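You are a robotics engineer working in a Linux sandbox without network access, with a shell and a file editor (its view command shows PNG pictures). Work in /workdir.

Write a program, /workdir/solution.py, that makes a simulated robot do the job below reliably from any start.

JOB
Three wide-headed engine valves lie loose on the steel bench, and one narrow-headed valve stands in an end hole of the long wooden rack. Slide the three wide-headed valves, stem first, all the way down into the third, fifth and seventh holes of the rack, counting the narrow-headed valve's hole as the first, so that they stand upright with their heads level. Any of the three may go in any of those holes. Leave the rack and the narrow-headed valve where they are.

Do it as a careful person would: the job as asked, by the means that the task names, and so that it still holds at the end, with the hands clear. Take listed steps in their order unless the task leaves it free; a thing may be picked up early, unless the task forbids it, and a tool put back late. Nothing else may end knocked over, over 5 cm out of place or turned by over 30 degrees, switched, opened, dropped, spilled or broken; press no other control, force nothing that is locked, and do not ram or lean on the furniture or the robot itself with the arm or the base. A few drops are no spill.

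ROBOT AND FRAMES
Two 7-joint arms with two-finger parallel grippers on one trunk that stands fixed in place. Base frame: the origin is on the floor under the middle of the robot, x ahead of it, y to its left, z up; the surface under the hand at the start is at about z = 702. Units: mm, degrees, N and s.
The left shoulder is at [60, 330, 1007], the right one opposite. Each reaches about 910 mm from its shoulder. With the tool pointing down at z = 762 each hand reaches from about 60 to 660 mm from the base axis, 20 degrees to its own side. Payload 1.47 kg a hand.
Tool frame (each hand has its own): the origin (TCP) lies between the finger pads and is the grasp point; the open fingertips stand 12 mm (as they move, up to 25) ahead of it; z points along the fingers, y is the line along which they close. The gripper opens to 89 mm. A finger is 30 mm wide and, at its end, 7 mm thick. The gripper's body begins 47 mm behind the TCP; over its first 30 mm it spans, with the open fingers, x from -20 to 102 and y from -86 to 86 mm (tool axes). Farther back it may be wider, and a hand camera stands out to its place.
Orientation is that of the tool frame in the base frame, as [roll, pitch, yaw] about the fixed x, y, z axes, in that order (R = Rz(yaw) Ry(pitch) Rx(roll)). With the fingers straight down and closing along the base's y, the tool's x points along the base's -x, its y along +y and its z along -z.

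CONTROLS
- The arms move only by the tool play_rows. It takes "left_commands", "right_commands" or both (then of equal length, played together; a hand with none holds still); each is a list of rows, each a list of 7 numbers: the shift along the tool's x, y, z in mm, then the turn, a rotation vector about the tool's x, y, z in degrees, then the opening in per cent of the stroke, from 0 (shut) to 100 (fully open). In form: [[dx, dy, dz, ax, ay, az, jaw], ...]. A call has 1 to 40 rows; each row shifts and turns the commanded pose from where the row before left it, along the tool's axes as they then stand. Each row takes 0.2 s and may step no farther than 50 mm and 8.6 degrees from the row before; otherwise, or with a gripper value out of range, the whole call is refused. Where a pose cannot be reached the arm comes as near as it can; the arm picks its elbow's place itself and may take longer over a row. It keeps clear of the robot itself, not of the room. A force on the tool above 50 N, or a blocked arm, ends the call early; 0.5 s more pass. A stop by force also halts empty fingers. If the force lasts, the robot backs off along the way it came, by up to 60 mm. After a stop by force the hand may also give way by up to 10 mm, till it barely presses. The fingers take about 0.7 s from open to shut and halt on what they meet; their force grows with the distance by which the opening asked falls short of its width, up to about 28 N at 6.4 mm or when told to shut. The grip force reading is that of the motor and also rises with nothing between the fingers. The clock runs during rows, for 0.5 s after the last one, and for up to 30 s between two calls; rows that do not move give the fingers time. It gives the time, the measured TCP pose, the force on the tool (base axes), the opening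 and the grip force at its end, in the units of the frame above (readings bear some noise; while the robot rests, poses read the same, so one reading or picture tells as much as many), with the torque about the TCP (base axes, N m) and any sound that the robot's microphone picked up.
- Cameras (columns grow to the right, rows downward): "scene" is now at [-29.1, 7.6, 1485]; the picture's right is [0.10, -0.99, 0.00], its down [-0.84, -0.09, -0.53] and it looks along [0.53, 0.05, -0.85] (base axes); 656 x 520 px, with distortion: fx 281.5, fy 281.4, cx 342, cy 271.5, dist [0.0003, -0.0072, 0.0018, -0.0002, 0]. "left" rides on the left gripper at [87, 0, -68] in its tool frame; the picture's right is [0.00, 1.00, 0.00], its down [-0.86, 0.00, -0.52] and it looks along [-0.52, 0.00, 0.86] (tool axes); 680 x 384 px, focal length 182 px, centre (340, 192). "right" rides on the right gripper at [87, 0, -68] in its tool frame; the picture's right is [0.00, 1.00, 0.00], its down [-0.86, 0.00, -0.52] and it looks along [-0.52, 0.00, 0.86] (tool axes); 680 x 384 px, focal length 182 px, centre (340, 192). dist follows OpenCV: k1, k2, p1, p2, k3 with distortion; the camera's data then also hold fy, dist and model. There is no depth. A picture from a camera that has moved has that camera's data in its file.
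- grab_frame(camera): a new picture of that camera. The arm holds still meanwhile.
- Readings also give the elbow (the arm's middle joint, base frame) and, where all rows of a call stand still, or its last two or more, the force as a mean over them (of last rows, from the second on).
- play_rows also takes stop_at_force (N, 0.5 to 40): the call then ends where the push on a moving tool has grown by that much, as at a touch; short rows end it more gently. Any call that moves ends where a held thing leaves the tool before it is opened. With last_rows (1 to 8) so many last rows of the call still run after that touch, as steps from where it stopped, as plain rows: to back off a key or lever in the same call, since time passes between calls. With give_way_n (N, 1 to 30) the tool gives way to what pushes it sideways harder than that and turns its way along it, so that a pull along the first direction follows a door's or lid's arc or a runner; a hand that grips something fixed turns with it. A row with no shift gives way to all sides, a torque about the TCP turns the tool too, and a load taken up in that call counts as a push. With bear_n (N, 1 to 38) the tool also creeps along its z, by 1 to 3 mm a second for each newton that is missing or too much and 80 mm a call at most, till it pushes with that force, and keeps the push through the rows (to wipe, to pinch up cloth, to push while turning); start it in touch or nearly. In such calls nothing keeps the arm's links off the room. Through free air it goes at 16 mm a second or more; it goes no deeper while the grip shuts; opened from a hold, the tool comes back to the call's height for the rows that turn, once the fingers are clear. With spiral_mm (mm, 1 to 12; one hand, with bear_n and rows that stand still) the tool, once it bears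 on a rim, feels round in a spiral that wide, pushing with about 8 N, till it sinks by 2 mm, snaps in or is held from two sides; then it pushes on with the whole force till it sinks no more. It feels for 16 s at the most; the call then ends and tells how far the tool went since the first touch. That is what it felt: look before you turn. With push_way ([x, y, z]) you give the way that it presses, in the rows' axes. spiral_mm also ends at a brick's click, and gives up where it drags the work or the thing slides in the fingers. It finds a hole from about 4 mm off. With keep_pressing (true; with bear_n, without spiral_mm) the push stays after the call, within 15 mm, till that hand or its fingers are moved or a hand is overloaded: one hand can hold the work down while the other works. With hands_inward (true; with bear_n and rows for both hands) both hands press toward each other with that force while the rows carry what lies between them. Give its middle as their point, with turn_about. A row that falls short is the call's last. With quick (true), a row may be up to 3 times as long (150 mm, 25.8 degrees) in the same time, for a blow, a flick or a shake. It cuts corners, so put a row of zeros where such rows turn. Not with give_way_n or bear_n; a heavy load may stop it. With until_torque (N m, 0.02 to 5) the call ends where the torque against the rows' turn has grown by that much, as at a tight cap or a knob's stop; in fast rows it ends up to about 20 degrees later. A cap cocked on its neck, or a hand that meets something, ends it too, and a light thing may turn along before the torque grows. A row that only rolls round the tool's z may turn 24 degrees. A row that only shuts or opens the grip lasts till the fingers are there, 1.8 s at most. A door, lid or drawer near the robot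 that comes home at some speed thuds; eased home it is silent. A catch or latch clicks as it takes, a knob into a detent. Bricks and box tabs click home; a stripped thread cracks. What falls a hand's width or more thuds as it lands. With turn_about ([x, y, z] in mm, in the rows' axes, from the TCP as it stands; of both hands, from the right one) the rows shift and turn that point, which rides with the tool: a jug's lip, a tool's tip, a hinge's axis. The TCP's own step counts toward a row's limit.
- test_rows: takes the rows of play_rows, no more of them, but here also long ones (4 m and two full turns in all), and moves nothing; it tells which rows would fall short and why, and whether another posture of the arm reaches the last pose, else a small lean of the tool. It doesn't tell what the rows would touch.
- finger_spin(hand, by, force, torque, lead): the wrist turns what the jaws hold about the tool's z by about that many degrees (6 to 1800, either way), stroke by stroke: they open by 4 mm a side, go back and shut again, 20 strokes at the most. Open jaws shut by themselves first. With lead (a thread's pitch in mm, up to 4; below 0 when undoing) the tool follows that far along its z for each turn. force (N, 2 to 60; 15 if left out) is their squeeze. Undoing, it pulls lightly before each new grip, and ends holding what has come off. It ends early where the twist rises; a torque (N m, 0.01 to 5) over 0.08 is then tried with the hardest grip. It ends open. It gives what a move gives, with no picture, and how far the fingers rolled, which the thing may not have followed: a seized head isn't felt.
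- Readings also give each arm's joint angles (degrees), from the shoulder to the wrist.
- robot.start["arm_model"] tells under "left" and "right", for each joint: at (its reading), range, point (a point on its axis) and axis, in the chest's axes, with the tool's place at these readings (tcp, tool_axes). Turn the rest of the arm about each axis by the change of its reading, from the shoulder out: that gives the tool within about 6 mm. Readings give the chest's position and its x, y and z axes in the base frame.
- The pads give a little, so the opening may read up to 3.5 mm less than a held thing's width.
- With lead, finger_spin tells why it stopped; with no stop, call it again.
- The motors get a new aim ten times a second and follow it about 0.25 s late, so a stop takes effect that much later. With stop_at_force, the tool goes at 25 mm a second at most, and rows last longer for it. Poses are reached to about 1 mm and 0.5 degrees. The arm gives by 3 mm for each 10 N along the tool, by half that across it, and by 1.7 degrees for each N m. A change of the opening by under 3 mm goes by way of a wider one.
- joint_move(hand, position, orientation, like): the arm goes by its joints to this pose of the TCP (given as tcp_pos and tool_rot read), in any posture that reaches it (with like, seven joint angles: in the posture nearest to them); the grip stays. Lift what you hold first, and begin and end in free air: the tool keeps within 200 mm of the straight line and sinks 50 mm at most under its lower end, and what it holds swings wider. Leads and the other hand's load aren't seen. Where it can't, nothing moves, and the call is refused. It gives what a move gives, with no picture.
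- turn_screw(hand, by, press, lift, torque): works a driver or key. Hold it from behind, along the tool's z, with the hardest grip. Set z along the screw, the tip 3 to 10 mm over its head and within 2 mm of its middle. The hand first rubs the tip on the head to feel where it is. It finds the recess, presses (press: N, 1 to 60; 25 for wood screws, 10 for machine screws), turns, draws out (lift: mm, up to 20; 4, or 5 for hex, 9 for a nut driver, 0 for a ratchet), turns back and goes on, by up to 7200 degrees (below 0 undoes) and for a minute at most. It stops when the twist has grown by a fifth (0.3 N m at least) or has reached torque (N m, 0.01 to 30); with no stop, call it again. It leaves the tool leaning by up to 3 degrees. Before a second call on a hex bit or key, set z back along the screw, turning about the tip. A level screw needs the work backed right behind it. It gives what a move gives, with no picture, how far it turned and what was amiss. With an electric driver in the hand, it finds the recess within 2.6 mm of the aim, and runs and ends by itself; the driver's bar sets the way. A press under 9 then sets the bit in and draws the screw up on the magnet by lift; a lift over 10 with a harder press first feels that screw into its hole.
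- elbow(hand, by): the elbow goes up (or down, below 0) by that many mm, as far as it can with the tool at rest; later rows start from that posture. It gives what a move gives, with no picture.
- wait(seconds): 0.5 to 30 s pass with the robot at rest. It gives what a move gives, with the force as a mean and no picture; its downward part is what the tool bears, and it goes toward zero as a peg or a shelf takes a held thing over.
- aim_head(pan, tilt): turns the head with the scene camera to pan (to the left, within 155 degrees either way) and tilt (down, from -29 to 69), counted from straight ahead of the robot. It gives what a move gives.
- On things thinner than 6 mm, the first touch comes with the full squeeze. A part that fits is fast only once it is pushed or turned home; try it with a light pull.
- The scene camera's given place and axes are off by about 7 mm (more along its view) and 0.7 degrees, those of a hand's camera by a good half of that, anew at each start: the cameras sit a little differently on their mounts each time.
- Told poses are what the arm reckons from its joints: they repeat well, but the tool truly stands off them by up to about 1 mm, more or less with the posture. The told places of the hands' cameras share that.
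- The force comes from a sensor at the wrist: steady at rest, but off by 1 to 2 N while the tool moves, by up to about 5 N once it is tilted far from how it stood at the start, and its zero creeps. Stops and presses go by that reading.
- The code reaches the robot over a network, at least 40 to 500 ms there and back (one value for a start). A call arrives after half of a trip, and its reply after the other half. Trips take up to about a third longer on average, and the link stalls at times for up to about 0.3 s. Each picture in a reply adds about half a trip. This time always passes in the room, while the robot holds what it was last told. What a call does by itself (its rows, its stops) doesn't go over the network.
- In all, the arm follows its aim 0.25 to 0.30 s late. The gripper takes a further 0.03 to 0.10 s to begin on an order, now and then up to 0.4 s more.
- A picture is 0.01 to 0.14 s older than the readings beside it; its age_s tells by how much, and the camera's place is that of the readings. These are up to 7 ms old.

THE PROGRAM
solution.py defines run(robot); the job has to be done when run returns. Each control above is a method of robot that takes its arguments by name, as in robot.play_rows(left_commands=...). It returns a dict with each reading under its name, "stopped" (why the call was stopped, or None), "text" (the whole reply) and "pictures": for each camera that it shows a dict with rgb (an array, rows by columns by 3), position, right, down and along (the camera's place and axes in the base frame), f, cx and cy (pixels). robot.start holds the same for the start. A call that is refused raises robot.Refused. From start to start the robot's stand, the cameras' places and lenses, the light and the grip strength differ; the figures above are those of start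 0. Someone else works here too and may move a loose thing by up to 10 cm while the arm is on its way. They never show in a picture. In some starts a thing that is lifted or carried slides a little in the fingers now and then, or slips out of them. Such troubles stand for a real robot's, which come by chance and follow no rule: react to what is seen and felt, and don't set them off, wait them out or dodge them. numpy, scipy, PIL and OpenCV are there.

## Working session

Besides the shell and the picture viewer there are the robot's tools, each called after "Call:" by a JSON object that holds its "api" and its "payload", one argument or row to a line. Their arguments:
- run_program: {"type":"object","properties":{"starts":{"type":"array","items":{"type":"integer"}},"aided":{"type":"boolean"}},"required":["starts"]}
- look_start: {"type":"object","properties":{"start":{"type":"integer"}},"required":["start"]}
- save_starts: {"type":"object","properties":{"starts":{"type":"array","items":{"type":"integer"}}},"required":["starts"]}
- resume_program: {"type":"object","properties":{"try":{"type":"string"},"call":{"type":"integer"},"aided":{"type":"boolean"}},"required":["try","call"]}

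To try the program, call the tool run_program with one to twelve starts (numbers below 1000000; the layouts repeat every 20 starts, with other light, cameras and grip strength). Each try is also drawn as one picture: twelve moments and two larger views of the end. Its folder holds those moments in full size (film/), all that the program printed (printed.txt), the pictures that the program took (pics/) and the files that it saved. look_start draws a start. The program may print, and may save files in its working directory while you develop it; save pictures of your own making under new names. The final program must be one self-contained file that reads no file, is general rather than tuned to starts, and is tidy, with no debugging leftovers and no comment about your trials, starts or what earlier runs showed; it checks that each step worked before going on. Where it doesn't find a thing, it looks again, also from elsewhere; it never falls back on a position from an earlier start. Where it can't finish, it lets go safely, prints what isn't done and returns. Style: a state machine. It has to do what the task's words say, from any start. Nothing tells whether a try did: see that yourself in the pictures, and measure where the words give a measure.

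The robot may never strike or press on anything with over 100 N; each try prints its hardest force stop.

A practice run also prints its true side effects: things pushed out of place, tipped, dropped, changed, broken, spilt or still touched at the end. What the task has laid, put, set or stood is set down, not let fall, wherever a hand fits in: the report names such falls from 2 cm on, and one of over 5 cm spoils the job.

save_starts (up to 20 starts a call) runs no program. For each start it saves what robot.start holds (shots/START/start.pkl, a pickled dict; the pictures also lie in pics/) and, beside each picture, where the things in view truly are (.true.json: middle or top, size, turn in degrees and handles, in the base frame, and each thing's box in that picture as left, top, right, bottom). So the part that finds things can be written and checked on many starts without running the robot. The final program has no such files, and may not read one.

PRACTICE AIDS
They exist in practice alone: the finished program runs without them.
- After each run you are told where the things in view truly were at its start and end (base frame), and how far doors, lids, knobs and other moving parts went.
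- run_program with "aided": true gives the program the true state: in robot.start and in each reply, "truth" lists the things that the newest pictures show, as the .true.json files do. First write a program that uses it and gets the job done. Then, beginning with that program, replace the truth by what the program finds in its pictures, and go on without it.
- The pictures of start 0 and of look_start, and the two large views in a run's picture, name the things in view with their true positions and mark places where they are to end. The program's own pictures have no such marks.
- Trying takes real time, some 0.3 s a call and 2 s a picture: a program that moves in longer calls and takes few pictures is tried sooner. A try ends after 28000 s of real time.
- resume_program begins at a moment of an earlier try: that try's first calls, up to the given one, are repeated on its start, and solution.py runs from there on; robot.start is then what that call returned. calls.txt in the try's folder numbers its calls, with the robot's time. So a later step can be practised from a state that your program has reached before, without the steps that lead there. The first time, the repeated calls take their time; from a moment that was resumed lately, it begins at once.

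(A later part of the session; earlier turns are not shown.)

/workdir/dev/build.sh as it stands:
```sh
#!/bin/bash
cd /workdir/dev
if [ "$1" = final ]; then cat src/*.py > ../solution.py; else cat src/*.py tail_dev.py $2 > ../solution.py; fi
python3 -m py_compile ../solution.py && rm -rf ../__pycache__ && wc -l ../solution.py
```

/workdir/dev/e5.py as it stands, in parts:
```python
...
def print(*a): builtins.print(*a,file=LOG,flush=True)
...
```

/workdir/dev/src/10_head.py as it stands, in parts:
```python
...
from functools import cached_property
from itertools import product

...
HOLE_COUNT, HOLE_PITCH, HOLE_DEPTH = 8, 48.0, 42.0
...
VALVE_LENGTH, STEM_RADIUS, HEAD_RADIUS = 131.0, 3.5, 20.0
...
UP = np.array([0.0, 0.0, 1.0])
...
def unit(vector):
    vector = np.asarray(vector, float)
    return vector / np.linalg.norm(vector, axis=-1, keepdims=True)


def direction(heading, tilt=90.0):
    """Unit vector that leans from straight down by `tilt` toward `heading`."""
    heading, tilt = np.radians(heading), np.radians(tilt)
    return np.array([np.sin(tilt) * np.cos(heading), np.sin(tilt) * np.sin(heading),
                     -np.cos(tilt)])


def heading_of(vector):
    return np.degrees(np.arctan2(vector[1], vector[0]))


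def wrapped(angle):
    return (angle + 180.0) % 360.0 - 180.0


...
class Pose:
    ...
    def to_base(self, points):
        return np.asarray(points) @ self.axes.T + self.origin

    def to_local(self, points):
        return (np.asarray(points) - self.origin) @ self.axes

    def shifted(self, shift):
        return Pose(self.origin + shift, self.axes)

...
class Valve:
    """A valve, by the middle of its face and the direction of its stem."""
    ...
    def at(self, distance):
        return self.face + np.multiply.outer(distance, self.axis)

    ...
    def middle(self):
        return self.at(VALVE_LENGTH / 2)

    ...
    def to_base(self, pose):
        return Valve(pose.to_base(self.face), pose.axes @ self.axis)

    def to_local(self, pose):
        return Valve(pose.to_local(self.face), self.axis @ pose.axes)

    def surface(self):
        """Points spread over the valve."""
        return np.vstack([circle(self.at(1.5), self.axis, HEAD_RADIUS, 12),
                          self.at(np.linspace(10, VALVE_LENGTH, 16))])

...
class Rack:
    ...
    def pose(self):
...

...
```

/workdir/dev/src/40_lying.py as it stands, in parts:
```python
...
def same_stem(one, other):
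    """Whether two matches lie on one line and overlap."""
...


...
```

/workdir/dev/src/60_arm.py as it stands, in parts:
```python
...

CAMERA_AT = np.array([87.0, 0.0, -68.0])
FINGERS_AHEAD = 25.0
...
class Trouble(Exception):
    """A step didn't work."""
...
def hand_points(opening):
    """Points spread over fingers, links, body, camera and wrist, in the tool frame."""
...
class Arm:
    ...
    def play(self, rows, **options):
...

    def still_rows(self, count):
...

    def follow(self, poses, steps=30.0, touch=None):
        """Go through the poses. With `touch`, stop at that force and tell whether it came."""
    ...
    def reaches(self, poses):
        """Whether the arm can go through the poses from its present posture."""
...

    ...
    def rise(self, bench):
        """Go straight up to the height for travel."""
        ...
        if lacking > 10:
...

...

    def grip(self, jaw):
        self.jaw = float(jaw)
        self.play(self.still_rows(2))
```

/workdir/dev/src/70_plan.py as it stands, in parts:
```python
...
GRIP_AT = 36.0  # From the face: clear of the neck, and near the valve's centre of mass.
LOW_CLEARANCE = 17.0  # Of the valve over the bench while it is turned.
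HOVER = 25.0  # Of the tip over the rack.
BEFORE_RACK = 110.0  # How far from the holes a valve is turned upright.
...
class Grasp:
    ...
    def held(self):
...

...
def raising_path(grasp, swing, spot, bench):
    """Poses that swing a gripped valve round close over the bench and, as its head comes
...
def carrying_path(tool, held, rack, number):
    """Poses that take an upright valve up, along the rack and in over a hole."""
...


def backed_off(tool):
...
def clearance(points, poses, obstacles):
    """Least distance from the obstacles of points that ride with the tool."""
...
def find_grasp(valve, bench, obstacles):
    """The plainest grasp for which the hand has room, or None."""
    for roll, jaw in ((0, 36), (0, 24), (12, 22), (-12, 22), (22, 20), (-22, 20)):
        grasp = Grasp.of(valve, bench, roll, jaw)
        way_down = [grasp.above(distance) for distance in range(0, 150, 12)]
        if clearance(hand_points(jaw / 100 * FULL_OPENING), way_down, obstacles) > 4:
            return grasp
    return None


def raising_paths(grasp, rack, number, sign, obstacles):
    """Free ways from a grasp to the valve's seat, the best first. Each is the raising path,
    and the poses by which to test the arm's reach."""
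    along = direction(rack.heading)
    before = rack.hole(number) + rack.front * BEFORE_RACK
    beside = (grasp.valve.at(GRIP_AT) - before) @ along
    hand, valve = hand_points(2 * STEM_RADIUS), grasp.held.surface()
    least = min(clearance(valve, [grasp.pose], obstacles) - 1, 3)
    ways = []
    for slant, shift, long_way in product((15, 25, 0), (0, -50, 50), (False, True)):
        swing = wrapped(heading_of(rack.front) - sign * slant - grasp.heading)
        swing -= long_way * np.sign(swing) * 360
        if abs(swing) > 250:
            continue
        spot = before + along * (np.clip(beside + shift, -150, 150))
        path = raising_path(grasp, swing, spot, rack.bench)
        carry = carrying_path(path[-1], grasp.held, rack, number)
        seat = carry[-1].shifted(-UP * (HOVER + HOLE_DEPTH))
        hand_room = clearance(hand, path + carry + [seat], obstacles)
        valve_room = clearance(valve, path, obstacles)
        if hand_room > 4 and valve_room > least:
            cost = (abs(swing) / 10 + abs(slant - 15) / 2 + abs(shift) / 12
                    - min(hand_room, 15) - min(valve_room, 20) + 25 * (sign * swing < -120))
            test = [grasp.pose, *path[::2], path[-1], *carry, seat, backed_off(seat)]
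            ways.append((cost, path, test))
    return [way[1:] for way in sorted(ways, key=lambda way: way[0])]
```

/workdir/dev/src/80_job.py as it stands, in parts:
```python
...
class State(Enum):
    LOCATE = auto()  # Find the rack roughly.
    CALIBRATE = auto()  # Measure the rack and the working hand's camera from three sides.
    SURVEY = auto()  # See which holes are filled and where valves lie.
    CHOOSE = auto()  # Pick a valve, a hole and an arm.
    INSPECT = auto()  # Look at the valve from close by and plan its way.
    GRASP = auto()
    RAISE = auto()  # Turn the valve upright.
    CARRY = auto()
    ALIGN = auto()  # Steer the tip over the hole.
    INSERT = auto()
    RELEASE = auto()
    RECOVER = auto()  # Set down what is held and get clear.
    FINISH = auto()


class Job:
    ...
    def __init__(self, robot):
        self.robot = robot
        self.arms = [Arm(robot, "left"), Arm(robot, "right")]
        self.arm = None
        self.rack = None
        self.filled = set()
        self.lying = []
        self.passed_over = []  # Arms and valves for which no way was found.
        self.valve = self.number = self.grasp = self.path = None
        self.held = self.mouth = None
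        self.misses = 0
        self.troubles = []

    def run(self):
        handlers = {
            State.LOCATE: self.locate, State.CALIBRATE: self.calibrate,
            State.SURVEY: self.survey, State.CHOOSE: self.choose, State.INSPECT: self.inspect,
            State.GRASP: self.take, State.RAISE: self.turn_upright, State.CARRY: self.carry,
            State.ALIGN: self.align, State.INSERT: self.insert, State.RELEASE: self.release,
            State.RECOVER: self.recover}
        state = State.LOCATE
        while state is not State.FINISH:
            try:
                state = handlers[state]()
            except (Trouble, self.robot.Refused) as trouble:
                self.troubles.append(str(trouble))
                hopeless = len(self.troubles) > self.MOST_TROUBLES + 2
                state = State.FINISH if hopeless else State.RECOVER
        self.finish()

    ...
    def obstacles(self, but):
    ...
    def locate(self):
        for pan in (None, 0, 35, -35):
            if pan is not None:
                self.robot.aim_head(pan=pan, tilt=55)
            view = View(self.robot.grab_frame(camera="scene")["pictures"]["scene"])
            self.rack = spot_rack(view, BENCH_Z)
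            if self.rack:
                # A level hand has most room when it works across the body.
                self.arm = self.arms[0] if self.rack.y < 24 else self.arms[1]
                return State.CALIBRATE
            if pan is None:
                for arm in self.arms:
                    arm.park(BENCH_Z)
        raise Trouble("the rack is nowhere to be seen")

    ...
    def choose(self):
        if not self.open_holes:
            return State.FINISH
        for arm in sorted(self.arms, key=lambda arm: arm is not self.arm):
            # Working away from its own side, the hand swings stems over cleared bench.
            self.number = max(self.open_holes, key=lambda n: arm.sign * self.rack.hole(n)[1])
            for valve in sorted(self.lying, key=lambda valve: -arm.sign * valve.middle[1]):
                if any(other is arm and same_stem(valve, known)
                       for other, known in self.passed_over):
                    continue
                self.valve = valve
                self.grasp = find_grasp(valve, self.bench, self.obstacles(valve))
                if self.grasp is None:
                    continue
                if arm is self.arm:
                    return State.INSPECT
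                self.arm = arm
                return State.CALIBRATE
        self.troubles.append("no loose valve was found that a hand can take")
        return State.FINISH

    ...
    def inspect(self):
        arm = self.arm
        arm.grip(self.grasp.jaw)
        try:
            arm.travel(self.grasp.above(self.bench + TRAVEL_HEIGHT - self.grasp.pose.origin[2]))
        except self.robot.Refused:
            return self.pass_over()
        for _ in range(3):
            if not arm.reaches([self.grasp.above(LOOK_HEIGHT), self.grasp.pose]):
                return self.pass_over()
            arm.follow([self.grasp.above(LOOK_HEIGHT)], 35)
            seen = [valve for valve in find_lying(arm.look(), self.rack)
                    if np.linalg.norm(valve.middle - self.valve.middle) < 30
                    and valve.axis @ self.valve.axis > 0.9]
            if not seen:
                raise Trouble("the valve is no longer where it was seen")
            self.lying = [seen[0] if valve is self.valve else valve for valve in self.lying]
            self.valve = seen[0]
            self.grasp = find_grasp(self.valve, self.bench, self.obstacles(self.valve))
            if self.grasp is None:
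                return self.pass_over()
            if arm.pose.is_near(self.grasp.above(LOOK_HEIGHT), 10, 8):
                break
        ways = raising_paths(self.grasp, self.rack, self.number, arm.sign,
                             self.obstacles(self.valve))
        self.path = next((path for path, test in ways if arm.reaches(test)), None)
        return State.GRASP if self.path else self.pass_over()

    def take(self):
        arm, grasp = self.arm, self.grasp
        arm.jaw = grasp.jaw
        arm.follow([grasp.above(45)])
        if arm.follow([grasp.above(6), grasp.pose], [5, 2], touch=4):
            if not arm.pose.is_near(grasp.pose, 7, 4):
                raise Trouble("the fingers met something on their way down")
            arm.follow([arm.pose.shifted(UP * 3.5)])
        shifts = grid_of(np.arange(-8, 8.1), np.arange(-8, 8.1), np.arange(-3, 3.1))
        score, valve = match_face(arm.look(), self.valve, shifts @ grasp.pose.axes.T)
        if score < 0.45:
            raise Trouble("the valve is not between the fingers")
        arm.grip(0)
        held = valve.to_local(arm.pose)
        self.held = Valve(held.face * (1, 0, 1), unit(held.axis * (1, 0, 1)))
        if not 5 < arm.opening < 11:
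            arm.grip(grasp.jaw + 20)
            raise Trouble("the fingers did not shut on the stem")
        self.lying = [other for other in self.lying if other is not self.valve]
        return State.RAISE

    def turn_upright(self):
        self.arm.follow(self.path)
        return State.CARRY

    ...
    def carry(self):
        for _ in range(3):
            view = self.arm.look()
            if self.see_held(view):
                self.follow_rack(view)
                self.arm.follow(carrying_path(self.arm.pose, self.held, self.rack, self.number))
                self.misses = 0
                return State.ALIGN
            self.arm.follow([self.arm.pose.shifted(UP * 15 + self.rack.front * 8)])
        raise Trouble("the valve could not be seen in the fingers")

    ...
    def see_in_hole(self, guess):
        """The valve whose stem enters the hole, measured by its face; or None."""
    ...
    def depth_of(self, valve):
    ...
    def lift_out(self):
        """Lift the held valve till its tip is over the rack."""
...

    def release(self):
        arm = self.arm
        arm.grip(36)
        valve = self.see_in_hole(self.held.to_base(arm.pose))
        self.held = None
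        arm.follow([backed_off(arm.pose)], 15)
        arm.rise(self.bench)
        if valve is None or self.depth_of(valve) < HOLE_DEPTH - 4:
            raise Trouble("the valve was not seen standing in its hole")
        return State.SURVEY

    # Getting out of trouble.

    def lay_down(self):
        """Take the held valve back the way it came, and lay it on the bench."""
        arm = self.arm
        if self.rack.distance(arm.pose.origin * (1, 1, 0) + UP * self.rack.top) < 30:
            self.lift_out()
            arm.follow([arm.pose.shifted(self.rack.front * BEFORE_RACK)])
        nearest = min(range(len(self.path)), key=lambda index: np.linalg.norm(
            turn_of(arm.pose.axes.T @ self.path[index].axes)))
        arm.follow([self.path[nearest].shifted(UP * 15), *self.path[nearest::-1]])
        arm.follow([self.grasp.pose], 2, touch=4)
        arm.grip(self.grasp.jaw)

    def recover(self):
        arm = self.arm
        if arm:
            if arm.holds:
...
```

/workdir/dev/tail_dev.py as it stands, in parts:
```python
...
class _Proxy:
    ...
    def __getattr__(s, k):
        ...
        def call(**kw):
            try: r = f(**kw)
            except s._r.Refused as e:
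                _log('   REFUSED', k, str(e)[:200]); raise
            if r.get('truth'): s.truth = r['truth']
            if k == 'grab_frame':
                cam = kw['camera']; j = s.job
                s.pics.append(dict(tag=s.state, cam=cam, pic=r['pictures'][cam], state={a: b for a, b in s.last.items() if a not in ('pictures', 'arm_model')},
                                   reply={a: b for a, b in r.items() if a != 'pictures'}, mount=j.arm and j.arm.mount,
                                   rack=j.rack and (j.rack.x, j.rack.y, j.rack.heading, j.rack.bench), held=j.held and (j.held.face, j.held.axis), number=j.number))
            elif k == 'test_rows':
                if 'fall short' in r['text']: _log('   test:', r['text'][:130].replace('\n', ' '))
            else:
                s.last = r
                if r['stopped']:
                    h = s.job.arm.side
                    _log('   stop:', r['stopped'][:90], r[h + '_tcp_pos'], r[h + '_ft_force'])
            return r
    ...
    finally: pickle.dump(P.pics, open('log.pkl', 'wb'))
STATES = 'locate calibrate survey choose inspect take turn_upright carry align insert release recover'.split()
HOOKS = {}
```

```bash
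cd /workdir/dev
python3 - <<'E'
p='src/70_plan.py'; s=open(p).read()
a=s.index('def raising_paths')
s=s[:a]+'''def turns_by_ease(grasp, rack, sign):
    """Swings and spots for turning a valve upright, the easiest for that arm first."""
    along = direction(rack.heading)
    beside = (grasp.valve.at(GRIP_AT) - rack.pose.origin) @ along
    options = []
    for slant, shift, ahead, long_way in product((15, 25, 0), (0, -50, 50, -100, 100),
                                                 (BEFORE_RACK, 80), (False, True)):
        heading = heading_of(rack.front) - sign * slant
        swing = wrapped(heading - grasp.heading)
        swing -= long_way * np.sign(swing) * 360
        spot = rack.pose.origin + ahead * rack.front + np.clip(beside + shift, -200, 200) * along
        wrist = spot + UP * 120 + direction(heading) * WRIST_BEHIND
        cramped = max(360 - np.linalg.norm(wrist - SHOULDER * (1, sign, 1)), 0)
        if -170 < sign * swing < 230:
            cost = (abs(swing) / 10 + abs(slant - 15) / 2 + abs(shift) / 12
                    + (BEFORE_RACK - ahead) / 4 + cramped / 3)
            options.append((cost, swing, spot))
    return [option[1:] for option in sorted(options, key=lambda option: option[0])]


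def free_ways(grasp, rack, number, sign, obstacles):
    """Ways from a grasp to the valve's seat on which nothing is touched. Each is the
    raising path, and the poses by which to test the arm's reach."""
    hand, valve = hand_points(2 * STEM_RADIUS), grasp.held.surface()
    least = min(clearance(valve, [grasp.pose], obstacles) - 1, 5)
    for swing, spot in turns_by_ease(grasp, rack, sign):
        path = raising_path(grasp, swing, spot, rack.bench)
        carry = carrying_path(path[-1], grasp.held, rack, number)
        seat = carry[-1].shifted(-UP * (HOVER + HOLE_DEPTH))
        if (clearance(valve, path, obstacles) > least
                and clearance(hand, [*path, *carry, seat], obstacles) > 4):
            yield path, [grasp.pose, *path[::2], path[-1], *carry, seat, backed_off(seat)]
'''
open(p,'w').write(s)
p='src/60_arm.py'; s=open(p).read()
s=s.replace('''CAMERA_AT =''','''SHOULDER = np.array([60.0, 330.0, 1007.0])
WRIST_BEHIND = 255.0
CAMERA_AT =''')
s=s.replace('''    def grip(self, jaw):
        self.jaw = float(jaw)
        self.play(self.still_rows(2))''','''    def grip(self, jaw, rows=2):
        self.jaw = float(jaw)
        self.play(self.still_rows(rows))''')
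open(p,'w').write(s)
p='src/10_head.py'; s=open(p).read()
s=s.replace('import product','import islice, product')
open(p,'w').write(s)
p='src/80_job.py'; s=open(p).read()
s=s.replace('''        ways = raising_paths(self.grasp, self.rack, self.number, arm.sign,
                             self.obstacles(self.valve))
        self.path = next((path for path, test in ways if arm.reaches(test)), None)''','''        ways = free_ways(self.grasp, self.rack, self.number, arm.sign, self.obstacles(self.valve))
        self.path = next((path for path, test in islice(ways, 16) if arm.reaches(test)), None)''')
a=s.index('        for arm in sorted(self.arms, key=lambda arm: arm is not self.arm):'); b=s.index('        self.troubles.append("no loose')
s=s[:a]+'''
        def effort(option):
            """A level hand has most room when it works across the body."""
            arm, number, valve = option
            hole = self.rack.hole(number)
            return (arm.sign * hole[1] > 35, arm is not self.arm, arm.sign * hole[1],
                    arm.sign * valve.middle[1])

        for arm, number, valve in sorted(product(self.arms, self.open_holes, self.lying),
                                         key=effort):
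            if any(other is arm and same_stem(valve, known) for other, known in self.passed_over):
                continue
            self.valve, self.number = valve, number
            self.grasp = find_grasp(valve, self.bench, self.obstacles(valve))
            if self.grasp and arm is self.arm:
                return State.INSPECT
            if self.grasp:
                self.arm = arm
                return State.CALIBRATE
'''+s[b:]
s=s.replace('''                # A level hand has most room when it works across the body.
                self.arm = self.arms[0] if self.rack.y < 24 else self.arms[1]
''','''                self.arm = min(self.arms, key=lambda arm: arm.sign * self.rack.y)
''')
a=s.index('    def release(self):'); b=s.index('    # Getting out of trouble.')
s=s[:a]+'''    def release(self):
        arm = self.arm
        arm.grip(12, rows=6)  # The valve settles between fingers that are barely open.
        arm.grip(GRASP_JAW, rows=4)
        valve = self.see_in_hole(self.held.to_base(arm.pose))
        seated = valve is not None and self.depth_of(valve) > HOLE_DEPTH - 4
        if seated and valve.tilt > 1.9 and self.reseats < 3:
            self.held = valve.to_local(arm.pose)
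            return State.RESEAT
        self.held = None
        arm.follow([backed_off(arm.pose)], 15)
        arm.rise(self.bench)
        if not seated:
            raise Trouble("the valve was not seen standing in its hole")
        self.passed_over = []
        return State.SURVEY

    def reseat(self):
        """Take a valve that has tipped against its hole's wall, to put it in anew."""
        arm = self.arm
        self.reseats += 1
        shift = (self.held.at(GRIP_AT) - self.grasp.held.at(GRIP_AT)) * (1, 0, 1)
        arm.follow([arm.pose.shifted(arm.pose.axes @ shift)], 3)
        self.shut_on(Valve(self.held.face - shift, self.held.axis))
        self.lift_out()
        return State.ALIGN

'''+s[b:]
a=s.index('        arm.grip(0)\n        held = valve.to_local'); b=s.index('        self.lying = [other for other')
s=s[:a]+'''        self.shut_on(valve.to_local(arm.pose))
        self.misses = self.reseats = 0
'''+s[b:]
s=s.replace('''    def turn_upright(self):''','''    def shut_on(self, valve):
        """Shut the fingers on a valve, given in the tool frame; they draw it to their middle."""
        self.arm.grip(0)
        self.held = Valve(valve.face * (1, 0, 1), unit(valve.axis * (1, 0, 1)))
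        if not 5 < self.arm.opening < 11:
            self.arm.grip(GRASP_JAW + 20)
            raise Trouble("the fingers did not shut on the stem")

    def turn_upright(self):''')
s=s.replace("                self.misses = 0\n                return State.ALIGN","                return State.ALIGN")
s=s.replace("        self.misses = 0\n        self.troubles","        self.misses = self.reseats = 0\n        self.troubles")
s=s.replace("    RELEASE = auto()\n","    RELEASE = auto()\n    RESEAT = auto()  # Take up a valve that leans in its hole.\n")
s=s.replace("            State.RECOVER: self.recover}","            State.RESEAT: self.reseat, State.RECOVER: self.recover}")
open(p,'w').write(s)
p='src/70_plan.py'; s=open(p).read()
s=s.replace("LOW_CLEARANCE =","GRASP_JAW = 36.0\nLOW_CLEARANCE =",1).replace("((0, 36), (0, 24)","((0, GRASP_JAW), (0, 24)")
open(p,'w').write(s)
p='tail_dev.py'; s=open(p).read()
s=s.replace("release recover'","release reseat recover'").replace("r['text'][:130]","r['text'][:110]")
open(p,'w').write(s)
E
./build.sh dev
cat > brief.py <<'E'
import sys,re,glob
for d in sorted(glob.glob(f'/workdir/runs/{sys.argv[1]}_start*'),key=lambda d:int(d.split('start')[1])):
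    print('==',d.split('/')[-1]); nt=0
    for l in open(d+'/log.txt'):
        l=l.rstrip()
        if 'test:' in l: nt+=1; continue
        if nt: print(f'   ({nt} tests short)'); nt=0
        m=re.match(r'(\d+) (\w+)>(\w+) p(\d+)-(-?\d+)',l)
        if m:
            st,to,n=m[2],m[3],int(m[5])-int(m[4])+1
            normal={'locate':'CALIBRATE','inspect':'GRASP','take':'RAISE','turn_upright':'CARRY','carry':'ALIGN','align':'INSERT','insert':'RELEASE','recover':'SURVEY','choose':'FINISH','reseat':'ALIGN'}
            if normal.get(st)==to and n<=(2 if st=='align' else 1):
                f=re.search(r'face \[ *([-\d.]+) +[-\d.]+ +([-\d.]+)',l)
                if st=='align' and f and (abs(float(f[1])-36)>2.5 or abs(float(f[2])-5)>3): print('   slid',l[:90])
                continue
            if st=='survey' and n==1 and 'h' in l and all(abs(int(h)-2)<4 for h in re.findall(r'\]h(-?\d+)',l)): continue
            if st=='release' and to=='SURVEY' and l.endswith('t0'): continue
        if 'the force on the tool changed' in l and re.search(r'80\d\.\d\]',l): continue
        print(l[:170])
E
```

```text
1394 ../solution.py
```

Call:
{"api": "run_program", "payload": {
  "starts": [0,2,5,7,8,9],
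  "aided": true
}}

```text
start 0: the program ran to its end; ended at 217 s after 140 calls; force stops 0; side effects: none; picture: runs/010_start0/film.png
truly, at the start (base frame, mm): inlet valve middle [354.0, 67.0, 714.0], turned -64.0 degrees; rack hole 3 top [480.0, 20.0, 710.0], turned 180.0 degrees; inlet valve middle [354.0, -53.0, 714.0], turned -64.0 degrees; rack hole 5 top [480.0, -76.0, 710.0], turned 180.0 degrees; inlet valve middle [354.0, -173.0, 714.0], turned -64.0 degrees; rack hole 7 top [480.0, -172.0, 710.0], turned 180.0 degrees; exhaust valve middle [480.0, 116.0, 775.0], turned 180.0 degrees; cam bearing cap middle [565.0, 193.0, 713.0], turned -178.0 degrees; cam bearing cap middle [568.0, 151.0, 713.0], turned -179.0 degrees; valve stem seal middle [565.0, 246.0, 712.0], turned 180.0 degrees; valve stem seal middle [534.0, 246.0, 712.0], turned 180.0 degrees; valve stem seal middle [596.0, 246.0, 712.0], turned 180.0 degrees; valve stem seal middle [549.0, 270.0, 712.0], turned 180.0 degrees; cam bearing cap middle [563.0, 109.0, 713.0], turned 179.0 degrees; valve stem seal middle [581.0, 270.0, 712.0], turned 180.0 degrees; seal tray middle [565.0, 270.0, 709.0], turned 180.0 degrees
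truly, at the end (base frame, mm): inlet valve middle [481.0, 20.0, 775.0], turned 178.0 degrees; rack hole 3 top [480.0, 20.0, 710.0], turned 180.0 degrees; inlet valve middle [480.0, -77.0, 775.0], turned 144.0 degrees; rack hole 5 top [480.0, -76.0, 710.0], turned 180.0 degrees; inlet valve middle [480.0, -173.0, 775.0], turned 148.0 degrees; rack hole 7 top [480.0, -172.0, 710.0], turned 180.0 degrees; exhaust valve middle [480.0, 116.0, 775.0], turned 180.0 degrees; wooden valve rack middle [480.0, -52.0, 727.0], turned 180.0 degrees; wire brush middle [530.0, 475.0, 722.0], turned -90.0 degrees; cam bearing cap middle [565.0, 25.0, 713.0], turned 180.0 degrees; cam bearing cap middle [567.0, 67.0, 713.0], turned 179.0 degrees; cam bearing cap middle [563.0, 109.0, 713.0], turned 179.0 degrees; valve stem seal middle [534.0, 294.0, 712.0], turned 180.0 degrees; paint brush middle [600.0, 480.0, 710.0], turned -88.0 degrees; valve stem seal middle [565.0, 294.0, 712.0], turned 180.0 degrees; valve stem seal middle [549.0, 270.0, 712.0], turned 180.0 degrees
truly, parts that move: fourth valve guide slides from 0 (shut) to 1 (open) mm: 0 at the start, 0 to 0 on the way, 0 at the end; fifth valve guide slides from 0 (shut) to 1 (open) mm: 0 at the start, 0 to 0 on the way, 0 at the end; third valve guide slides from 0 (shut) to 1 (open) mm: 0 at the start, 0 to 0 on the way, 0 at the end; sixth valve guide slides from 0 (shut) to 1 (open) mm: 0 at the start, 0 to 0 on the way, 0 at the end; second valve guide slides from 0 (shut) to 1 (open) mm: 0 at the start, 0 to 0 on the way, 0 at the end
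Done: the three wide-headed valves stand in holes 3, 5 and 7.

start 2: the program ran to its end; ended at 221 s after 130 calls; force stops 0; side effects: none; picture: runs/010_start2/film.png
truly, at the start (base frame, mm): inlet valve middle [354.0, 117.0, 714.0], turned -64.0 degrees; rack hole 3 top [480.0, 70.0, 710.0], turned 180.0 degrees; inlet valve middle [354.0, -3.0, 714.0], turned -64.0 degrees; rack hole 5 top [480.0, -26.0, 710.0], turned 180.0 degrees; inlet valve middle [354.0, -123.0, 714.0], turned -64.0 degrees; rack hole 7 top [480.0, -122.0, 710.0], turned 180.0 degrees; exhaust valve middle [480.0, 166.0, 775.0], turned 180.0 degrees; fourth valve guide middle [793.0, -316.0, 839.0], slid to 0.0 (shut 0.0, open 1.0); third valve guide middle [787.0, -268.0, 839.0], slid to 0.0 (shut 0.0, open 1.0); fifth valve guide middle [798.0, -365.0, 839.0], slid to 0.0 (shut 0.0, open 1.0); second valve guide middle [782.0, -219.0, 839.0], slid to 0.0 (shut 0.0, open 1.0); cream rag middle [752.0, -171.0, 838.0], its own corners [[763.0, -120.0, 820.0], [694.0, -145.0, 843.0], [739.0, -211.0, 815.0], [801.0, -175.0, 834.0]], 53% lying open; sixth valve guide middle [803.0, -414.0, 839.0], slid to 0.0 (shut 0.0, open 1.0); cylinder head middle [804.0, -335.0, 806.0], turned -174.0 degrees; seventh valve guide middle [808.0, -462.0, 839.0], slid to 0.0 (shut 0.0, open 1.0); cam bearing cap middle [563.0, 159.0, 713.0], turned 179.0 degrees
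truly, at the end (base frame, mm): inlet valve middle [480.0, 70.0, 775.0], turned 171.0 degrees; rack hole 3 top [480.0, 70.0, 710.0], turned 180.0 degrees; inlet valve middle [480.0, -27.0, 775.0], turned 145.0 degrees; rack hole 5 top [480.0, -26.0, 710.0], turned 180.0 degrees; inlet valve middle [481.0, -123.0, 775.0], turned 146.0 degrees; rack hole 7 top [480.0, -122.0, 710.0], turned 180.0 degrees; exhaust valve middle [480.0, 166.0, 775.0], turned 180.0 degrees; wooden valve rack middle [480.0, -2.0, 727.0], turned 180.0 degrees; wire brush middle [530.0, 525.0, 722.0], turned -90.0 degrees; cam bearing cap middle [565.0, 75.0, 713.0], turned 180.0 degrees; cam bearing cap middle [567.0, 117.0, 713.0], turned 179.0 degrees; valve stem seal middle [534.0, 344.0, 712.0], turned 180.0 degrees; cam bearing cap middle [563.0, 159.0, 713.0], turned 179.0 degrees; valve stem seal middle [549.0, 320.0, 712.0], turned 180.0 degrees; valve stem seal middle [565.0, 344.0, 712.0], turned 180.0 degrees; valve stem seal middle [534.0, 296.0, 712.0], turned 180.0 degrees
truly, parts that move: fourth valve guide slides from 0 (shut) to 1 (open) mm: 0 at the start, 0 to 0 on the way, 0 at the end; third valve guide slides from 0 (shut) to 1 (open) mm: 0 at the start, 0 to 0 on the way, 0 at the end; fifth valve guide slides from 0 (shut) to 1 (open) mm: 0 at the start, 0 to 0 on the way, 0 at the end; second valve guide slides from 0 (shut) to 1 (open) mm: 0 at the start, 0 to 0 on the way, 0 at the end; sixth valve guide slides from 0 (shut) to 1 (open) mm: 0 at the start, 0 to 0 on the way, 0 at the end; seventh valve guide slides from 0 (shut) to 1 (open) mm: 0 at the start, 0 to 0 on the way, 0 at the end
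Done: the three wide-headed valves stand in holes 3, 5 and 7.

start 5: the program ran to its end; ended at 242 s after 116 calls; force stops 0; side effects: none; picture: runs/010_start5/film.png
truly, at the start (base frame, mm): inlet valve middle [354.0, 117.0, 714.0], turned -64.0 degrees; rack hole 3 top [480.0, 70.0, 710.0], turned 180.0 degrees; inlet valve middle [354.0, -3.0, 714.0], turned -64.0 degrees; rack hole 5 top [480.0, -26.0, 710.0], turned 180.0 degrees; inlet valve middle [354.0, -123.0, 714.0], turned -64.0 degrees; rack hole 7 top [480.0, -122.0, 710.0], turned 180.0 degrees; exhaust valve middle [480.0, 166.0, 775.0], turned 180.0 degrees; cream rag middle [752.0, -171.0, 838.0], its own corners [[763.0, -120.0, 820.0], [694.0, -145.0, 843.0], [739.0, -211.0, 815.0], [801.0, -175.0, 834.0]], 53% lying open; third valve guide middle [787.0, -268.0, 839.0], slid to 0.0 (shut 0.0, open 1.0); second valve guide middle [782.0, -219.0, 839.0], slid to 0.0 (shut 0.0, open 1.0); fourth valve guide middle [793.0, -316.0, 839.0], slid to 0.0 (shut 0.0, open 1.0); fifth valve guide middle [798.0, -365.0, 839.0], slid to 0.0 (shut 0.0, open 1.0); cylinder head middle [804.0, -335.0, 806.0], turned -174.0 degrees; sixth valve guide middle [803.0, -414.0, 839.0], slid to 0.0 (shut 0.0, open 1.0); seventh valve guide middle [808.0, -462.0, 839.0], slid to 0.0 (shut 0.0, open 1.0); valve stem seal middle [534.0, 296.0, 712.0], turned 180.0 degrees
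truly, at the end (base frame, mm): inlet valve middle [479.0, 69.0, 775.0], turned 178.0 degrees; rack hole 3 top [480.0, 70.0, 710.0], turned 180.0 degrees; inlet valve middle [479.0, -26.0, 775.0], turned 148.0 degrees; rack hole 5 top [480.0, -26.0, 710.0], turned 180.0 degrees; inlet valve middle [480.0, -122.0, 775.0], turned 148.0 degrees; rack hole 7 top [480.0, -122.0, 710.0], turned 180.0 degrees; exhaust valve middle [480.0, 166.0, 775.0], turned 180.0 degrees; wooden valve rack middle [480.0, -2.0, 727.0], turned 180.0 degrees; wire brush middle [530.0, 525.0, 722.0], turned -90.0 degrees; cam bearing cap middle [565.0, 75.0, 713.0], turned 180.0 degrees; cam bearing cap middle [567.0, 117.0, 713.0], turned 179.0 degrees; valve stem seal middle [534.0, 344.0, 712.0], turned 180.0 degrees; cam bearing cap middle [563.0, 159.0, 713.0], turned 179.0 degrees; valve stem seal middle [549.0, 320.0, 712.0], turned 180.0 degrees; valve stem seal middle [565.0, 344.0, 712.0], turned 180.0 degrees; valve stem seal middle [534.0, 296.0, 712.0], turned 180.0 degrees
truly, parts that move: third valve guide slides from 0 (shut) to 1 (open) mm: 0 at the start, 0 to 0 on the way, 0 at the end; second valve guide slides from 0 (shut) to 1 (open) mm: 0 at the start, 0 to 0 on the way, 0 at the end; fourth valve guide slides from 0 (shut) to 1 (open) mm: 0 at the start, 0 to 0 on the way, 0 at the end; fifth valve guide slides from 0 (shut) to 1 (open) mm: 0 at the start, 0 to 0 on the way, 0 at the end; sixth valve guide slides from 0 (shut) to 1 (open) mm: 0 at the start, 0 to 0 on the way, 0 at the end; seventh valve guide slides from 0 (shut) to 1 (open) mm: 0 at the start, 0 to 0 on the way, 0 at the end
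Done: the three wide-headed valves stand in holes 3, 5 and 7.

start 7: the program ran to its end; ended at 247 s after 136 calls; force stops 0; side effects: none; picture: runs/010_start7/film.png
truly, at the start (base frame, mm): inlet valve middle [404.0, 167.0, 714.0], turned -64.0 degrees; rack hole 3 top [530.0, 120.0, 710.0], turned 180.0 degrees; inlet valve middle [404.0, 47.0, 714.0], turned -64.0 degrees; rack hole 5 top [530.0, 24.0, 710.0], turned 180.0 degrees; inlet valve middle [404.0, -73.0, 714.0], turned -64.0 degrees; rack hole 7 top [530.0, -72.0, 710.0], turned 180.0 degrees; exhaust valve middle [530.0, 216.0, 775.0], turned 180.0 degrees; cam bearing cap middle [613.0, 209.0, 713.0], turned 179.0 degrees; cam bearing cap middle [618.0, 251.0, 713.0], turned -179.0 degrees; cam bearing cap middle [617.0, 167.0, 713.0], turned 179.0 degrees; cam bearing cap middle [616.0, 293.0, 713.0], turned -178.0 degrees; wooden valve rack middle [530.0, 48.0, 727.0], turned 180.0 degrees; cream rag middle [802.0, -121.0, 838.0], its own corners [[813.0, -70.0, 820.0], [744.0, -95.0, 843.0], [789.0, -161.0, 815.0], [851.0, -125.0, 834.0]], 53% lying open; cam bearing cap middle [615.0, 125.0, 713.0], turned 180.0 degrees; valve stem seal middle [584.0, 346.0, 712.0], turned 180.0 degrees; third valve guide middle [837.0, -218.0, 839.0], slid to 0.0 (shut 0.0, open 1.0)
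truly, at the end (base frame, mm): inlet valve middle [531.0, 119.0, 775.0], turned 171.0 degrees; rack hole 3 top [530.0, 120.0, 710.0], turned 180.0 degrees; inlet valve middle [531.0, 24.0, 775.0], turned 175.0 degrees; rack hole 5 top [530.0, 24.0, 710.0], turned 180.0 degrees; inlet valve middle [530.0, -73.0, 775.0], turned 147.0 degrees; rack hole 7 top [530.0, -72.0, 710.0], turned 180.0 degrees; exhaust valve middle [530.0, 216.0, 775.0], turned 180.0 degrees; wooden valve rack middle [530.0, 48.0, 727.0], turned 180.0 degrees; cam bearing cap middle [615.0, 125.0, 713.0], turned 180.0 degrees; cam bearing cap middle [617.0, 167.0, 713.0], turned 179.0 degrees; cam bearing cap middle [613.0, 209.0, 713.0], turned 179.0 degrees; cam bearing cap middle [618.0, 251.0, 713.0], turned -179.0 degrees; wire hook middle [610.0, -525.0, 704.0], turned -155.0 degrees; cam bearing cap middle [616.0, 293.0, 713.0], turned -178.0 degrees; spring retainer middle [720.0, 192.0, 710.0], turned 180.0 degrees; valve stem seal middle [584.0, 346.0, 712.0], turned 180.0 degrees
truly, parts that move: third valve guide slides from 0 (shut) to 1 (open) mm: 0 at the start, 0 to 0 on the way, 0 at the end; second valve guide slides from 0 (shut) to 1 (open) mm: 0 at the start, 0 to 0 on the way, 0 at the end; fourth valve guide slides from 0 (shut) to 1 (open) mm: 0 at the start, 0 to 0 on the way, 0 at the end; fifth valve guide slides from 0 (shut) to 1 (open) mm: 0 at the start, 0 to 0 on the way, 0 at the end
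Done: the three wide-headed valves stand in holes 3, 5 and 7.

start 8: the program ran to its end; ended at 221 s after 116 calls; force stops 0; side effects: none; picture: runs/010_start8/film.png
truly, at the start (base frame, mm): inlet valve middle [354.0, 117.0, 714.0], turned -64.0 degrees; rack hole 3 top [480.0, 70.0, 710.0], turned 180.0 degrees; inlet valve middle [354.0, -3.0, 714.0], turned -64.0 degrees; rack hole 5 top [480.0, -26.0, 710.0], turned 180.0 degrees; inlet valve middle [354.0, -123.0, 714.0], turned -64.0 degrees; rack hole 7 top [480.0, -122.0, 710.0], turned 180.0 degrees; exhaust valve middle [480.0, 166.0, 775.0], turned 180.0 degrees; wooden valve rack middle [480.0, -2.0, 727.0], turned 180.0 degrees; cam bearing cap middle [563.0, 159.0, 713.0], turned 179.0 degrees; cam bearing cap middle [567.0, 117.0, 713.0], turned 179.0 degrees; cream rag middle [752.0, -171.0, 838.0], its own corners [[763.0, -120.0, 820.0], [694.0, -145.0, 843.0], [739.0, -211.0, 815.0], [801.0, -175.0, 834.0]], 53% lying open; cam bearing cap middle [565.0, 75.0, 713.0], turned 180.0 degrees; cam bearing cap middle [568.0, 201.0, 713.0], turned -179.0 degrees; cam bearing cap middle [566.0, 243.0, 713.0], turned -178.0 degrees; second valve guide middle [782.0, -219.0, 839.0], slid to 0.0 (shut 0.0, open 1.0); third valve guide middle [787.0, -268.0, 839.0], slid to 0.0 (shut 0.0, open 1.0)
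truly, at the end (base frame, mm): inlet valve middle [481.0, 70.0, 775.0], turned 178.0 degrees; rack hole 3 top [480.0, 70.0, 710.0], turned 180.0 degrees; inlet valve middle [480.0, -28.0, 775.0], turned 148.0 degrees; rack hole 5 top [480.0, -26.0, 710.0], turned 180.0 degrees; inlet valve middle [481.0, -123.0, 775.0], turned 149.0 degrees; rack hole 7 top [480.0, -122.0, 710.0], turned 180.0 degrees; exhaust valve middle [480.0, 166.0, 775.0], turned 180.0 degrees; wooden valve rack middle [480.0, -2.0, 727.0], turned 180.0 degrees; wire brush middle [530.0, 525.0, 722.0], turned -90.0 degrees; cam bearing cap middle [565.0, 75.0, 713.0], turned 180.0 degrees; cam bearing cap middle [567.0, 117.0, 713.0], turned 179.0 degrees; valve stem seal middle [534.0, 344.0, 712.0], turned 180.0 degrees; cam bearing cap middle [563.0, 159.0, 713.0], turned 179.0 degrees; valve stem seal middle [549.0, 320.0, 712.0], turned 180.0 degrees; valve stem seal middle [565.0, 344.0, 712.0], turned 180.0 degrees; valve stem seal middle [534.0, 296.0, 712.0], turned 180.0 degrees
truly, parts that move: second valve guide slides from 0 (shut) to 1 (open) mm: 0 at the start, 0 to 0 on the way, 0 at the end; third valve guide slides from 0 (shut) to 1 (open) mm: 0 at the start, 0 to 0 on the way, 0 at the end; fifth valve guide slides from 0 (shut) to 1 (open) mm: 0 at the start, 0 to 0 on the way, 0 at the end; sixth valve guide slides from 0 (shut) to 1 (open) mm: 0 at the start, 0 to 0 on the way, 0 at the end; fourth valve guide slides from 0 (shut) to 1 (open) mm: 0 at the start, 0 to 0 on the way, 0 at the end
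Done: the three wide-headed valves stand in holes 3, 5 and 7.

start 9: the program ran to its end; ended at 201 s after 129 calls; force stops 0; side effects: none; picture: runs/010_start9/film.png
truly, at the start (base frame, mm): inlet valve middle [354.0, 67.0, 714.0], turned -64.0 degrees; rack hole 3 top [480.0, 20.0, 710.0], turned 180.0 degrees; inlet valve middle [354.0, -53.0, 714.0], turned -64.0 degrees; rack hole 5 top [480.0, -76.0, 710.0], turned 180.0 degrees; inlet valve middle [354.0, -173.0, 714.0], turned -64.0 degrees; rack hole 7 top [480.0, -172.0, 710.0], turned 180.0 degrees; exhaust valve middle [480.0, 116.0, 775.0], turned 180.0 degrees; cam bearing cap middle [568.0, 151.0, 713.0], turned -179.0 degrees; cam bearing cap middle [563.0, 109.0, 713.0], turned 179.0 degrees; cam bearing cap middle [565.0, 193.0, 713.0], turned -178.0 degrees; cam bearing cap middle [567.0, 67.0, 713.0], turned 179.0 degrees; valve stem seal middle [534.0, 246.0, 712.0], turned 180.0 degrees; valve stem seal middle [565.0, 246.0, 712.0], turned 180.0 degrees; cam bearing cap middle [565.0, 25.0, 713.0], turned 180.0 degrees; valve stem seal middle [549.0, 270.0, 712.0], turned 180.0 degrees; valve stem seal middle [596.0, 246.0, 712.0], turned 180.0 degrees
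truly, at the end (base frame, mm): inlet valve middle [384.0, 12.0, 714.0], turned 134.0 degrees; rack hole 3 top [480.0, 20.0, 710.0], turned 180.0 degrees; inlet valve middle [481.0, -78.0, 775.0], turned 148.0 degrees; rack hole 5 top [480.0, -76.0, 710.0], turned 180.0 degrees; inlet valve middle [481.0, -173.0, 775.0], turned 146.0 degrees; rack hole 7 top [480.0, -172.0, 710.0], turned 180.0 degrees; exhaust valve middle [480.0, 116.0, 775.0], turned 180.0 degrees; wooden valve rack middle [480.0, -52.0, 727.0], turned 180.0 degrees; wire brush middle [530.0, 475.0, 722.0], turned -90.0 degrees; cam bearing cap middle [565.0, 25.0, 713.0], turned 180.0 degrees; cam bearing cap middle [567.0, 67.0, 713.0], turned 179.0 degrees; cam bearing cap middle [563.0, 109.0, 713.0], turned 179.0 degrees; valve stem seal middle [534.0, 294.0, 712.0], turned 180.0 degrees; paint brush middle [600.0, 480.0, 710.0], turned -88.0 degrees; valve stem seal middle [565.0, 294.0, 712.0], turned 180.0 degrees; valve stem seal middle [549.0, 270.0, 712.0], turned 180.0 degrees
truly, parts that move: fourth valve guide slides from 0 (shut) to 1 (open) mm: 0 at the start, 0 to 0 on the way, 0 at the end; fifth valve guide slides from 0 (shut) to 1 (open) mm: 0 at the start, 0 to 0 on the way, 0 at the end; third valve guide slides from 0 (shut) to 1 (open) mm: 0 at the start, 0 to 0 on the way, 0 at the end; second valve guide slides from 0 (shut) to 1 (open) mm: 0 at the start, 0 to 0 on the way, 0 at the end
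Not done: no valve stands in hole 3; no loose valve was found that a hand can take.
```

```bash
cd /workdir; python3 dev/brief.py 010; tail -32 runs/010_start9/log.txt | cut -c1-150
```

```text
== 010_start0
18 calibrate>SURVEY p1-3 cpu1 left rack 479.8 -52.3 269.7 702.0 mount [-0.9 -1.8 -2.  -0.2 -0.1  0.1]
   slid 105 align>INSERT p16-17 cpu0 face [33.7  0.2  8.4] tip [-96.6  -1.3  21.7] mid [477.7 -74.
   (16 tests short)
142 inspect>CHOOSE p21-21 cpu2 [352.9  66.3] h1 roll 0 jaw 36.0 hole 3 true [354.0, 67.0, 714.0] t83
142 choose>CALIBRATE p22-21 cpu0
158 calibrate>SURVEY p22-24 cpu1 right rack 480.4 -51.7 270.3 701.4 mount [ 3.1 -1.6 -4.4  0.1  0.1 -0.1]
196 align>INSERT p29-31 cpu1 face [37.7  1.1  3.8] tip [-92.3   1.5  20.3] mid [479.2  17.8 842.9] tilt 0.1 true [481.0, 19.0, 841.0] t0 mouth [479.3  17.9] off [-0.7 -2.
217 survey>CHOOSE p34-34 cpu0 filled [3, 5, 7] lying
== 010_start2
17 calibrate>SURVEY p1-3 cpu1 left rack 481.0 -2.6 269.4 701.3 mount [-0.9  0.2 -6.3 -0.   0.   0.1]
126 choose>CALIBRATE p21-20 cpu0
146 calibrate>SURVEY p21-23 cpu1 right rack 480.0 -1.4 269.9 701.7 mount [ 0.9  2.   3.3  0.1 -0.1 -0.1]
182 align>INSERT p28-30 cpu0 face [34.9  0.3  4.9] tip [-95.3   0.   19.3] mid [477.1  68.4 842.2] tilt 0.3 true [480.0, 69.0, 842.0] t1 mouth [476.9  68.9] off [-3.1 -1.
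193 release>RESEAT p32-32 cpu0 true [483.0, 68.0, 776.0] t3
   slid 201 align>INSERT p33-34 cpu0 face [31.1  0.5  9.8] tip [-99.7   0.3  17.7] mid [477.4  69.
   stop: stopped in row 28 (right hand): the force on the tool changed by as much as was asked; the [465.9, 66.4, 811.1] [0.6, 0.0, -0.2]
221 survey>CHOOSE p37-37 cpu0 filled [3, 5, 7] lying
== 010_start5
22 calibrate>SURVEY p1-3 cpu1 left rack 479.4 -1.7 270.0 701.6 mount [ 1.1  4.4 -1.5 -0.4  0.   0.1]
151 choose>CALIBRATE p21-20 cpu0
176 calibrate>SURVEY p21-23 cpu1 right rack 479.7 -2.3 270.0 702.1 mount [ 2.  -0.9  4.8  0.1  0.1  0.1]
241 survey>CHOOSE p32-32 cpu0 filled [3, 5, 7] lying
== 010_start7
16 calibrate>SURVEY p1-3 cpu1 right rack 529.4 48.3 269.9 701.7 mount [ 2.9  0.6 -5.3 -0.2 -0.2 -0.7]
   slid 54 align>INSERT p8-9 cpu0 face [30.6  0.7  8.8] tip [-97.9  -0.2  34.3] mid [528.1 118.7 8
   stop: stopped in row 11 (right hand): the force on the tool changed by as much as was asked; the [515.5, 115.1, 856.1] [0.0, 0.1, -0.3]
61 insert>ALIGN p10-10 cpu0 face [30.6  0.7  8.8] tip [-97.9  -0.2  34.3] mid [529.4 118.5 841.8] tilt 0.5 true [531.0, 119.0, 840.0] t1 J [  21   33   37  122 -136   69 
   slid 61 align>INSERT p11-11 cpu0 face [29.8  0.5  8.9] tip [-98.7  -0.4  34.1] mid [529.2 118.6
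   stop: stopped in row 27 (right hand): the force on the tool changed by as much as was asked; the [515.2, 115.2, 814.2] [-0.4, 0.4, -0.3]
136 choose>CALIBRATE p23-22 cpu0
160 calibrate>SURVEY p23-25 cpu1 left rack 528.6 49.2 269.8 701.6 mount [ 0.2  2.7 -2.4  0.1 -0.1  0.2]
   stop: stopped in row 18 (left hand): the held thing left the tool; the commanded pose is now the [390.3, -69.2, 773.5] [-0.9, 1.1, 1.5]
188 turn_upright TROUBLE the valve slipped out of the fingers pics 29-28
194 survey>CHOOSE p29-29 cpu4 filled [3, 5] lying [391.2 -38.1]h76
247 survey>CHOOSE p37-37 cpu0 filled [3, 5, 7] lying
== 010_start8
18 calibrate>SURVEY p1-3 cpu1 left rack 480.2 -2.2 270.0 701.3 mount [ 4.  -0.3 -3.9 -0.1  0.1 -0.1]
136 choose>CALIBRATE p21-20 cpu0
161 calibrate>SURVEY p21-23 cpu1 right rack 480.0 -1.5 270.4 701.9 mount [-0.7  1.1  3.7  0.1 -0.1 -0.1]
221 survey>CHOOSE p32-32 cpu0 filled [3, 5, 7] lying
== 010_start9
16 calibrate>SURVEY p1-3 cpu1 left rack 480.6 -52.2 270.1 701.6 mount [ 1.  -0.4 -3.1 -0.  -0.1  0.1]
55 align>INSERT p8-10 cpu1 face [36.2 -0.1  6.5] tip [-94.   -0.5  21.5] mid [ 479.  -171.4  842.3] tilt 0.3 true [479.0, -172.0, 842.0] t0 mouth [ 479.1 -172.1] off [-1.
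   (16 tests short)
149 inspect>CHOOSE p22-22 cpu2 [353.9  66.4] h2 roll 0 jaw 36.0 hole 3 true [354.0, 67.0, 714.0] t83
149 choose>CALIBRATE p23-22 cpu0
165 calibrate>SURVEY p23-25 cpu1 right rack 481.6 -51.0 270.0 703.0 mount [ 3.  -0.5  6.7 -0.1  0.2  0.2]
   stop: stopped in row 23 (right hand): the held thing left the tool; the commanded pose is now th [346.0, 62.0, 793.5] [0.3, -0.7, -0.1]
194 turn_upright TROUBLE the valve slipped out of the fingers pics 29-28
200 survey>CHOOSE p29-29 cpu3 filled [5, 7] lying [385.2   9.8]h-133
110 align>INSERT p17-18 cpu0 face [35.7 -0.2  6.7] tip [-94.4  -0.7  21.6] mid [479.4 -76.8 841.9] tilt 0.3 true [480.0, -77.0, 842.0] t0 mouth [479.4
   stop: stopped in row 27 (left hand): the force on the tool changed by as much as was asked; the  [469.1, -73.9, 806.3] [-0.2, -0.2, 0.6]
117 insert>RELEASE p19-19 cpu0 face [35.9  0.1  6.6] tip [-94.3  -1.6  21.1] mid [479.4 -76.2 775.7] tilt 0.2 true [480.0, -77.0, 776.0] t1 J [  12   
126 release>SURVEY p20-20 cpu0 true [481.0, -78.0, 775.0] t0
130 survey>CHOOSE p21-21 cpu3 filled [5, 7] lying [357.3  66.6]h2
   test: left hand would fall short: row 23 (row 23: the arm would meet the robot's body; short by 25.0 mm and 0.0 degr
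   test: left hand would fall short: row 24 (row 24: the arm would meet the robot's body; short by 37.0 mm and 0.0 degr
   test: left hand would fall short: row 18, 19, 24 (row 18: the arm would meet the robot's body; short by 4.0 mm and 3
   test: left hand would fall short: row 17, 18, 23 (row 17: the arm would meet the robot's body; short by 3.0 mm and 3
   test: left hand would fall short: row 24 (row 24: the arm would meet the robot's body; short by 37.0 mm and 0.0 degr
   test: left hand would fall short: row 17, 18, 23 (row 17: the arm would meet the robot's body; short by 2.0 mm and 4
   test: left hand would fall short: row 18, 19, 24 (row 18: the arm would meet the robot's body; short by 1.0 mm and 4
   test: left hand would fall short: row 18, 19, 24 (row 18: the arm would meet the robot's body; short by 4.0 mm and 4
   test: left hand would fall short: row 17 (row 17: the arm would meet the robot's body; short by 3.0 mm and 3.0 degre
   test: left hand would fall short: row 17, 18, 23 (row 17: the arm would meet the robot's body; short by 3.0 mm and 4
   test: left hand would fall short: row 18, 19, 24 (row 18: the arm would meet the robot's body; short by 3.0 mm and 4
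   test: left hand would fall short: row 15, 16, 17, 18, 21, 22, 23 (row 15: the arm would meet the robot's body; short
   test: left hand would fall short: row 17 (row 17: the arm would meet the robot's body; short by 3.0 mm and 3.0 degre
   test: left hand would fall short: row 17 (row 17: the arm would meet the robot's body; short by 3.0 mm and 4.0 degre
   test: left hand would fall short: row 17 (row 17: the arm would meet the robot's body; short by 2.0 mm and 4.0 degre
   test: left hand would fall short: row 17 (row 17: the arm would meet the robot's body; short by 3.0 mm and 4.0 degre
149 inspect>CHOOSE p22-22 cpu2 [353.9  66.4] h2 roll 0 jaw 36.0 hole 3 true [354.0, 67.0, 714.0] t83
149 choose>CALIBRATE p23-22 cpu0 
165 calibrate>SURVEY p23-25 cpu1 right rack 481.6 -51.0 270.0 703.0 mount [ 3.  -0.5  6.7 -0.1  0.2  0.2]
168 survey>CHOOSE p26-26 cpu2 filled [5, 7] lying [357.3  67.6]h2
179 inspect>GRASP p27-27 cpu2 [355.4  68.2] h2 roll 0 jaw 36.0 hole 3 true [354.0, 67.0, 714.0] t83
188 take>RAISE p28-28 cpu0 face [36.5  0.   3.5] tip [-93.4   0.   20.1] mid [354.4  67.5 717.8] tilt 82.7 true [354.0, 67.0, 714.0] t83
   stop: stopped in row 23 (right hand): the held thing left the tool; the commanded pose is now th [346.0, 62.0, 793.5] [0.3, -0.7, -0.1]
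194 turn_upright TROUBLE the valve slipped out of the fingers pics 29-28
196 recover>SURVEY p29-28 cpu0 
200 survey>CHOOSE p29-29 cpu3 filled [5, 7] lying [385.2   9.8]h-133
200 choose>FINISH p30-29 cpu0 
```

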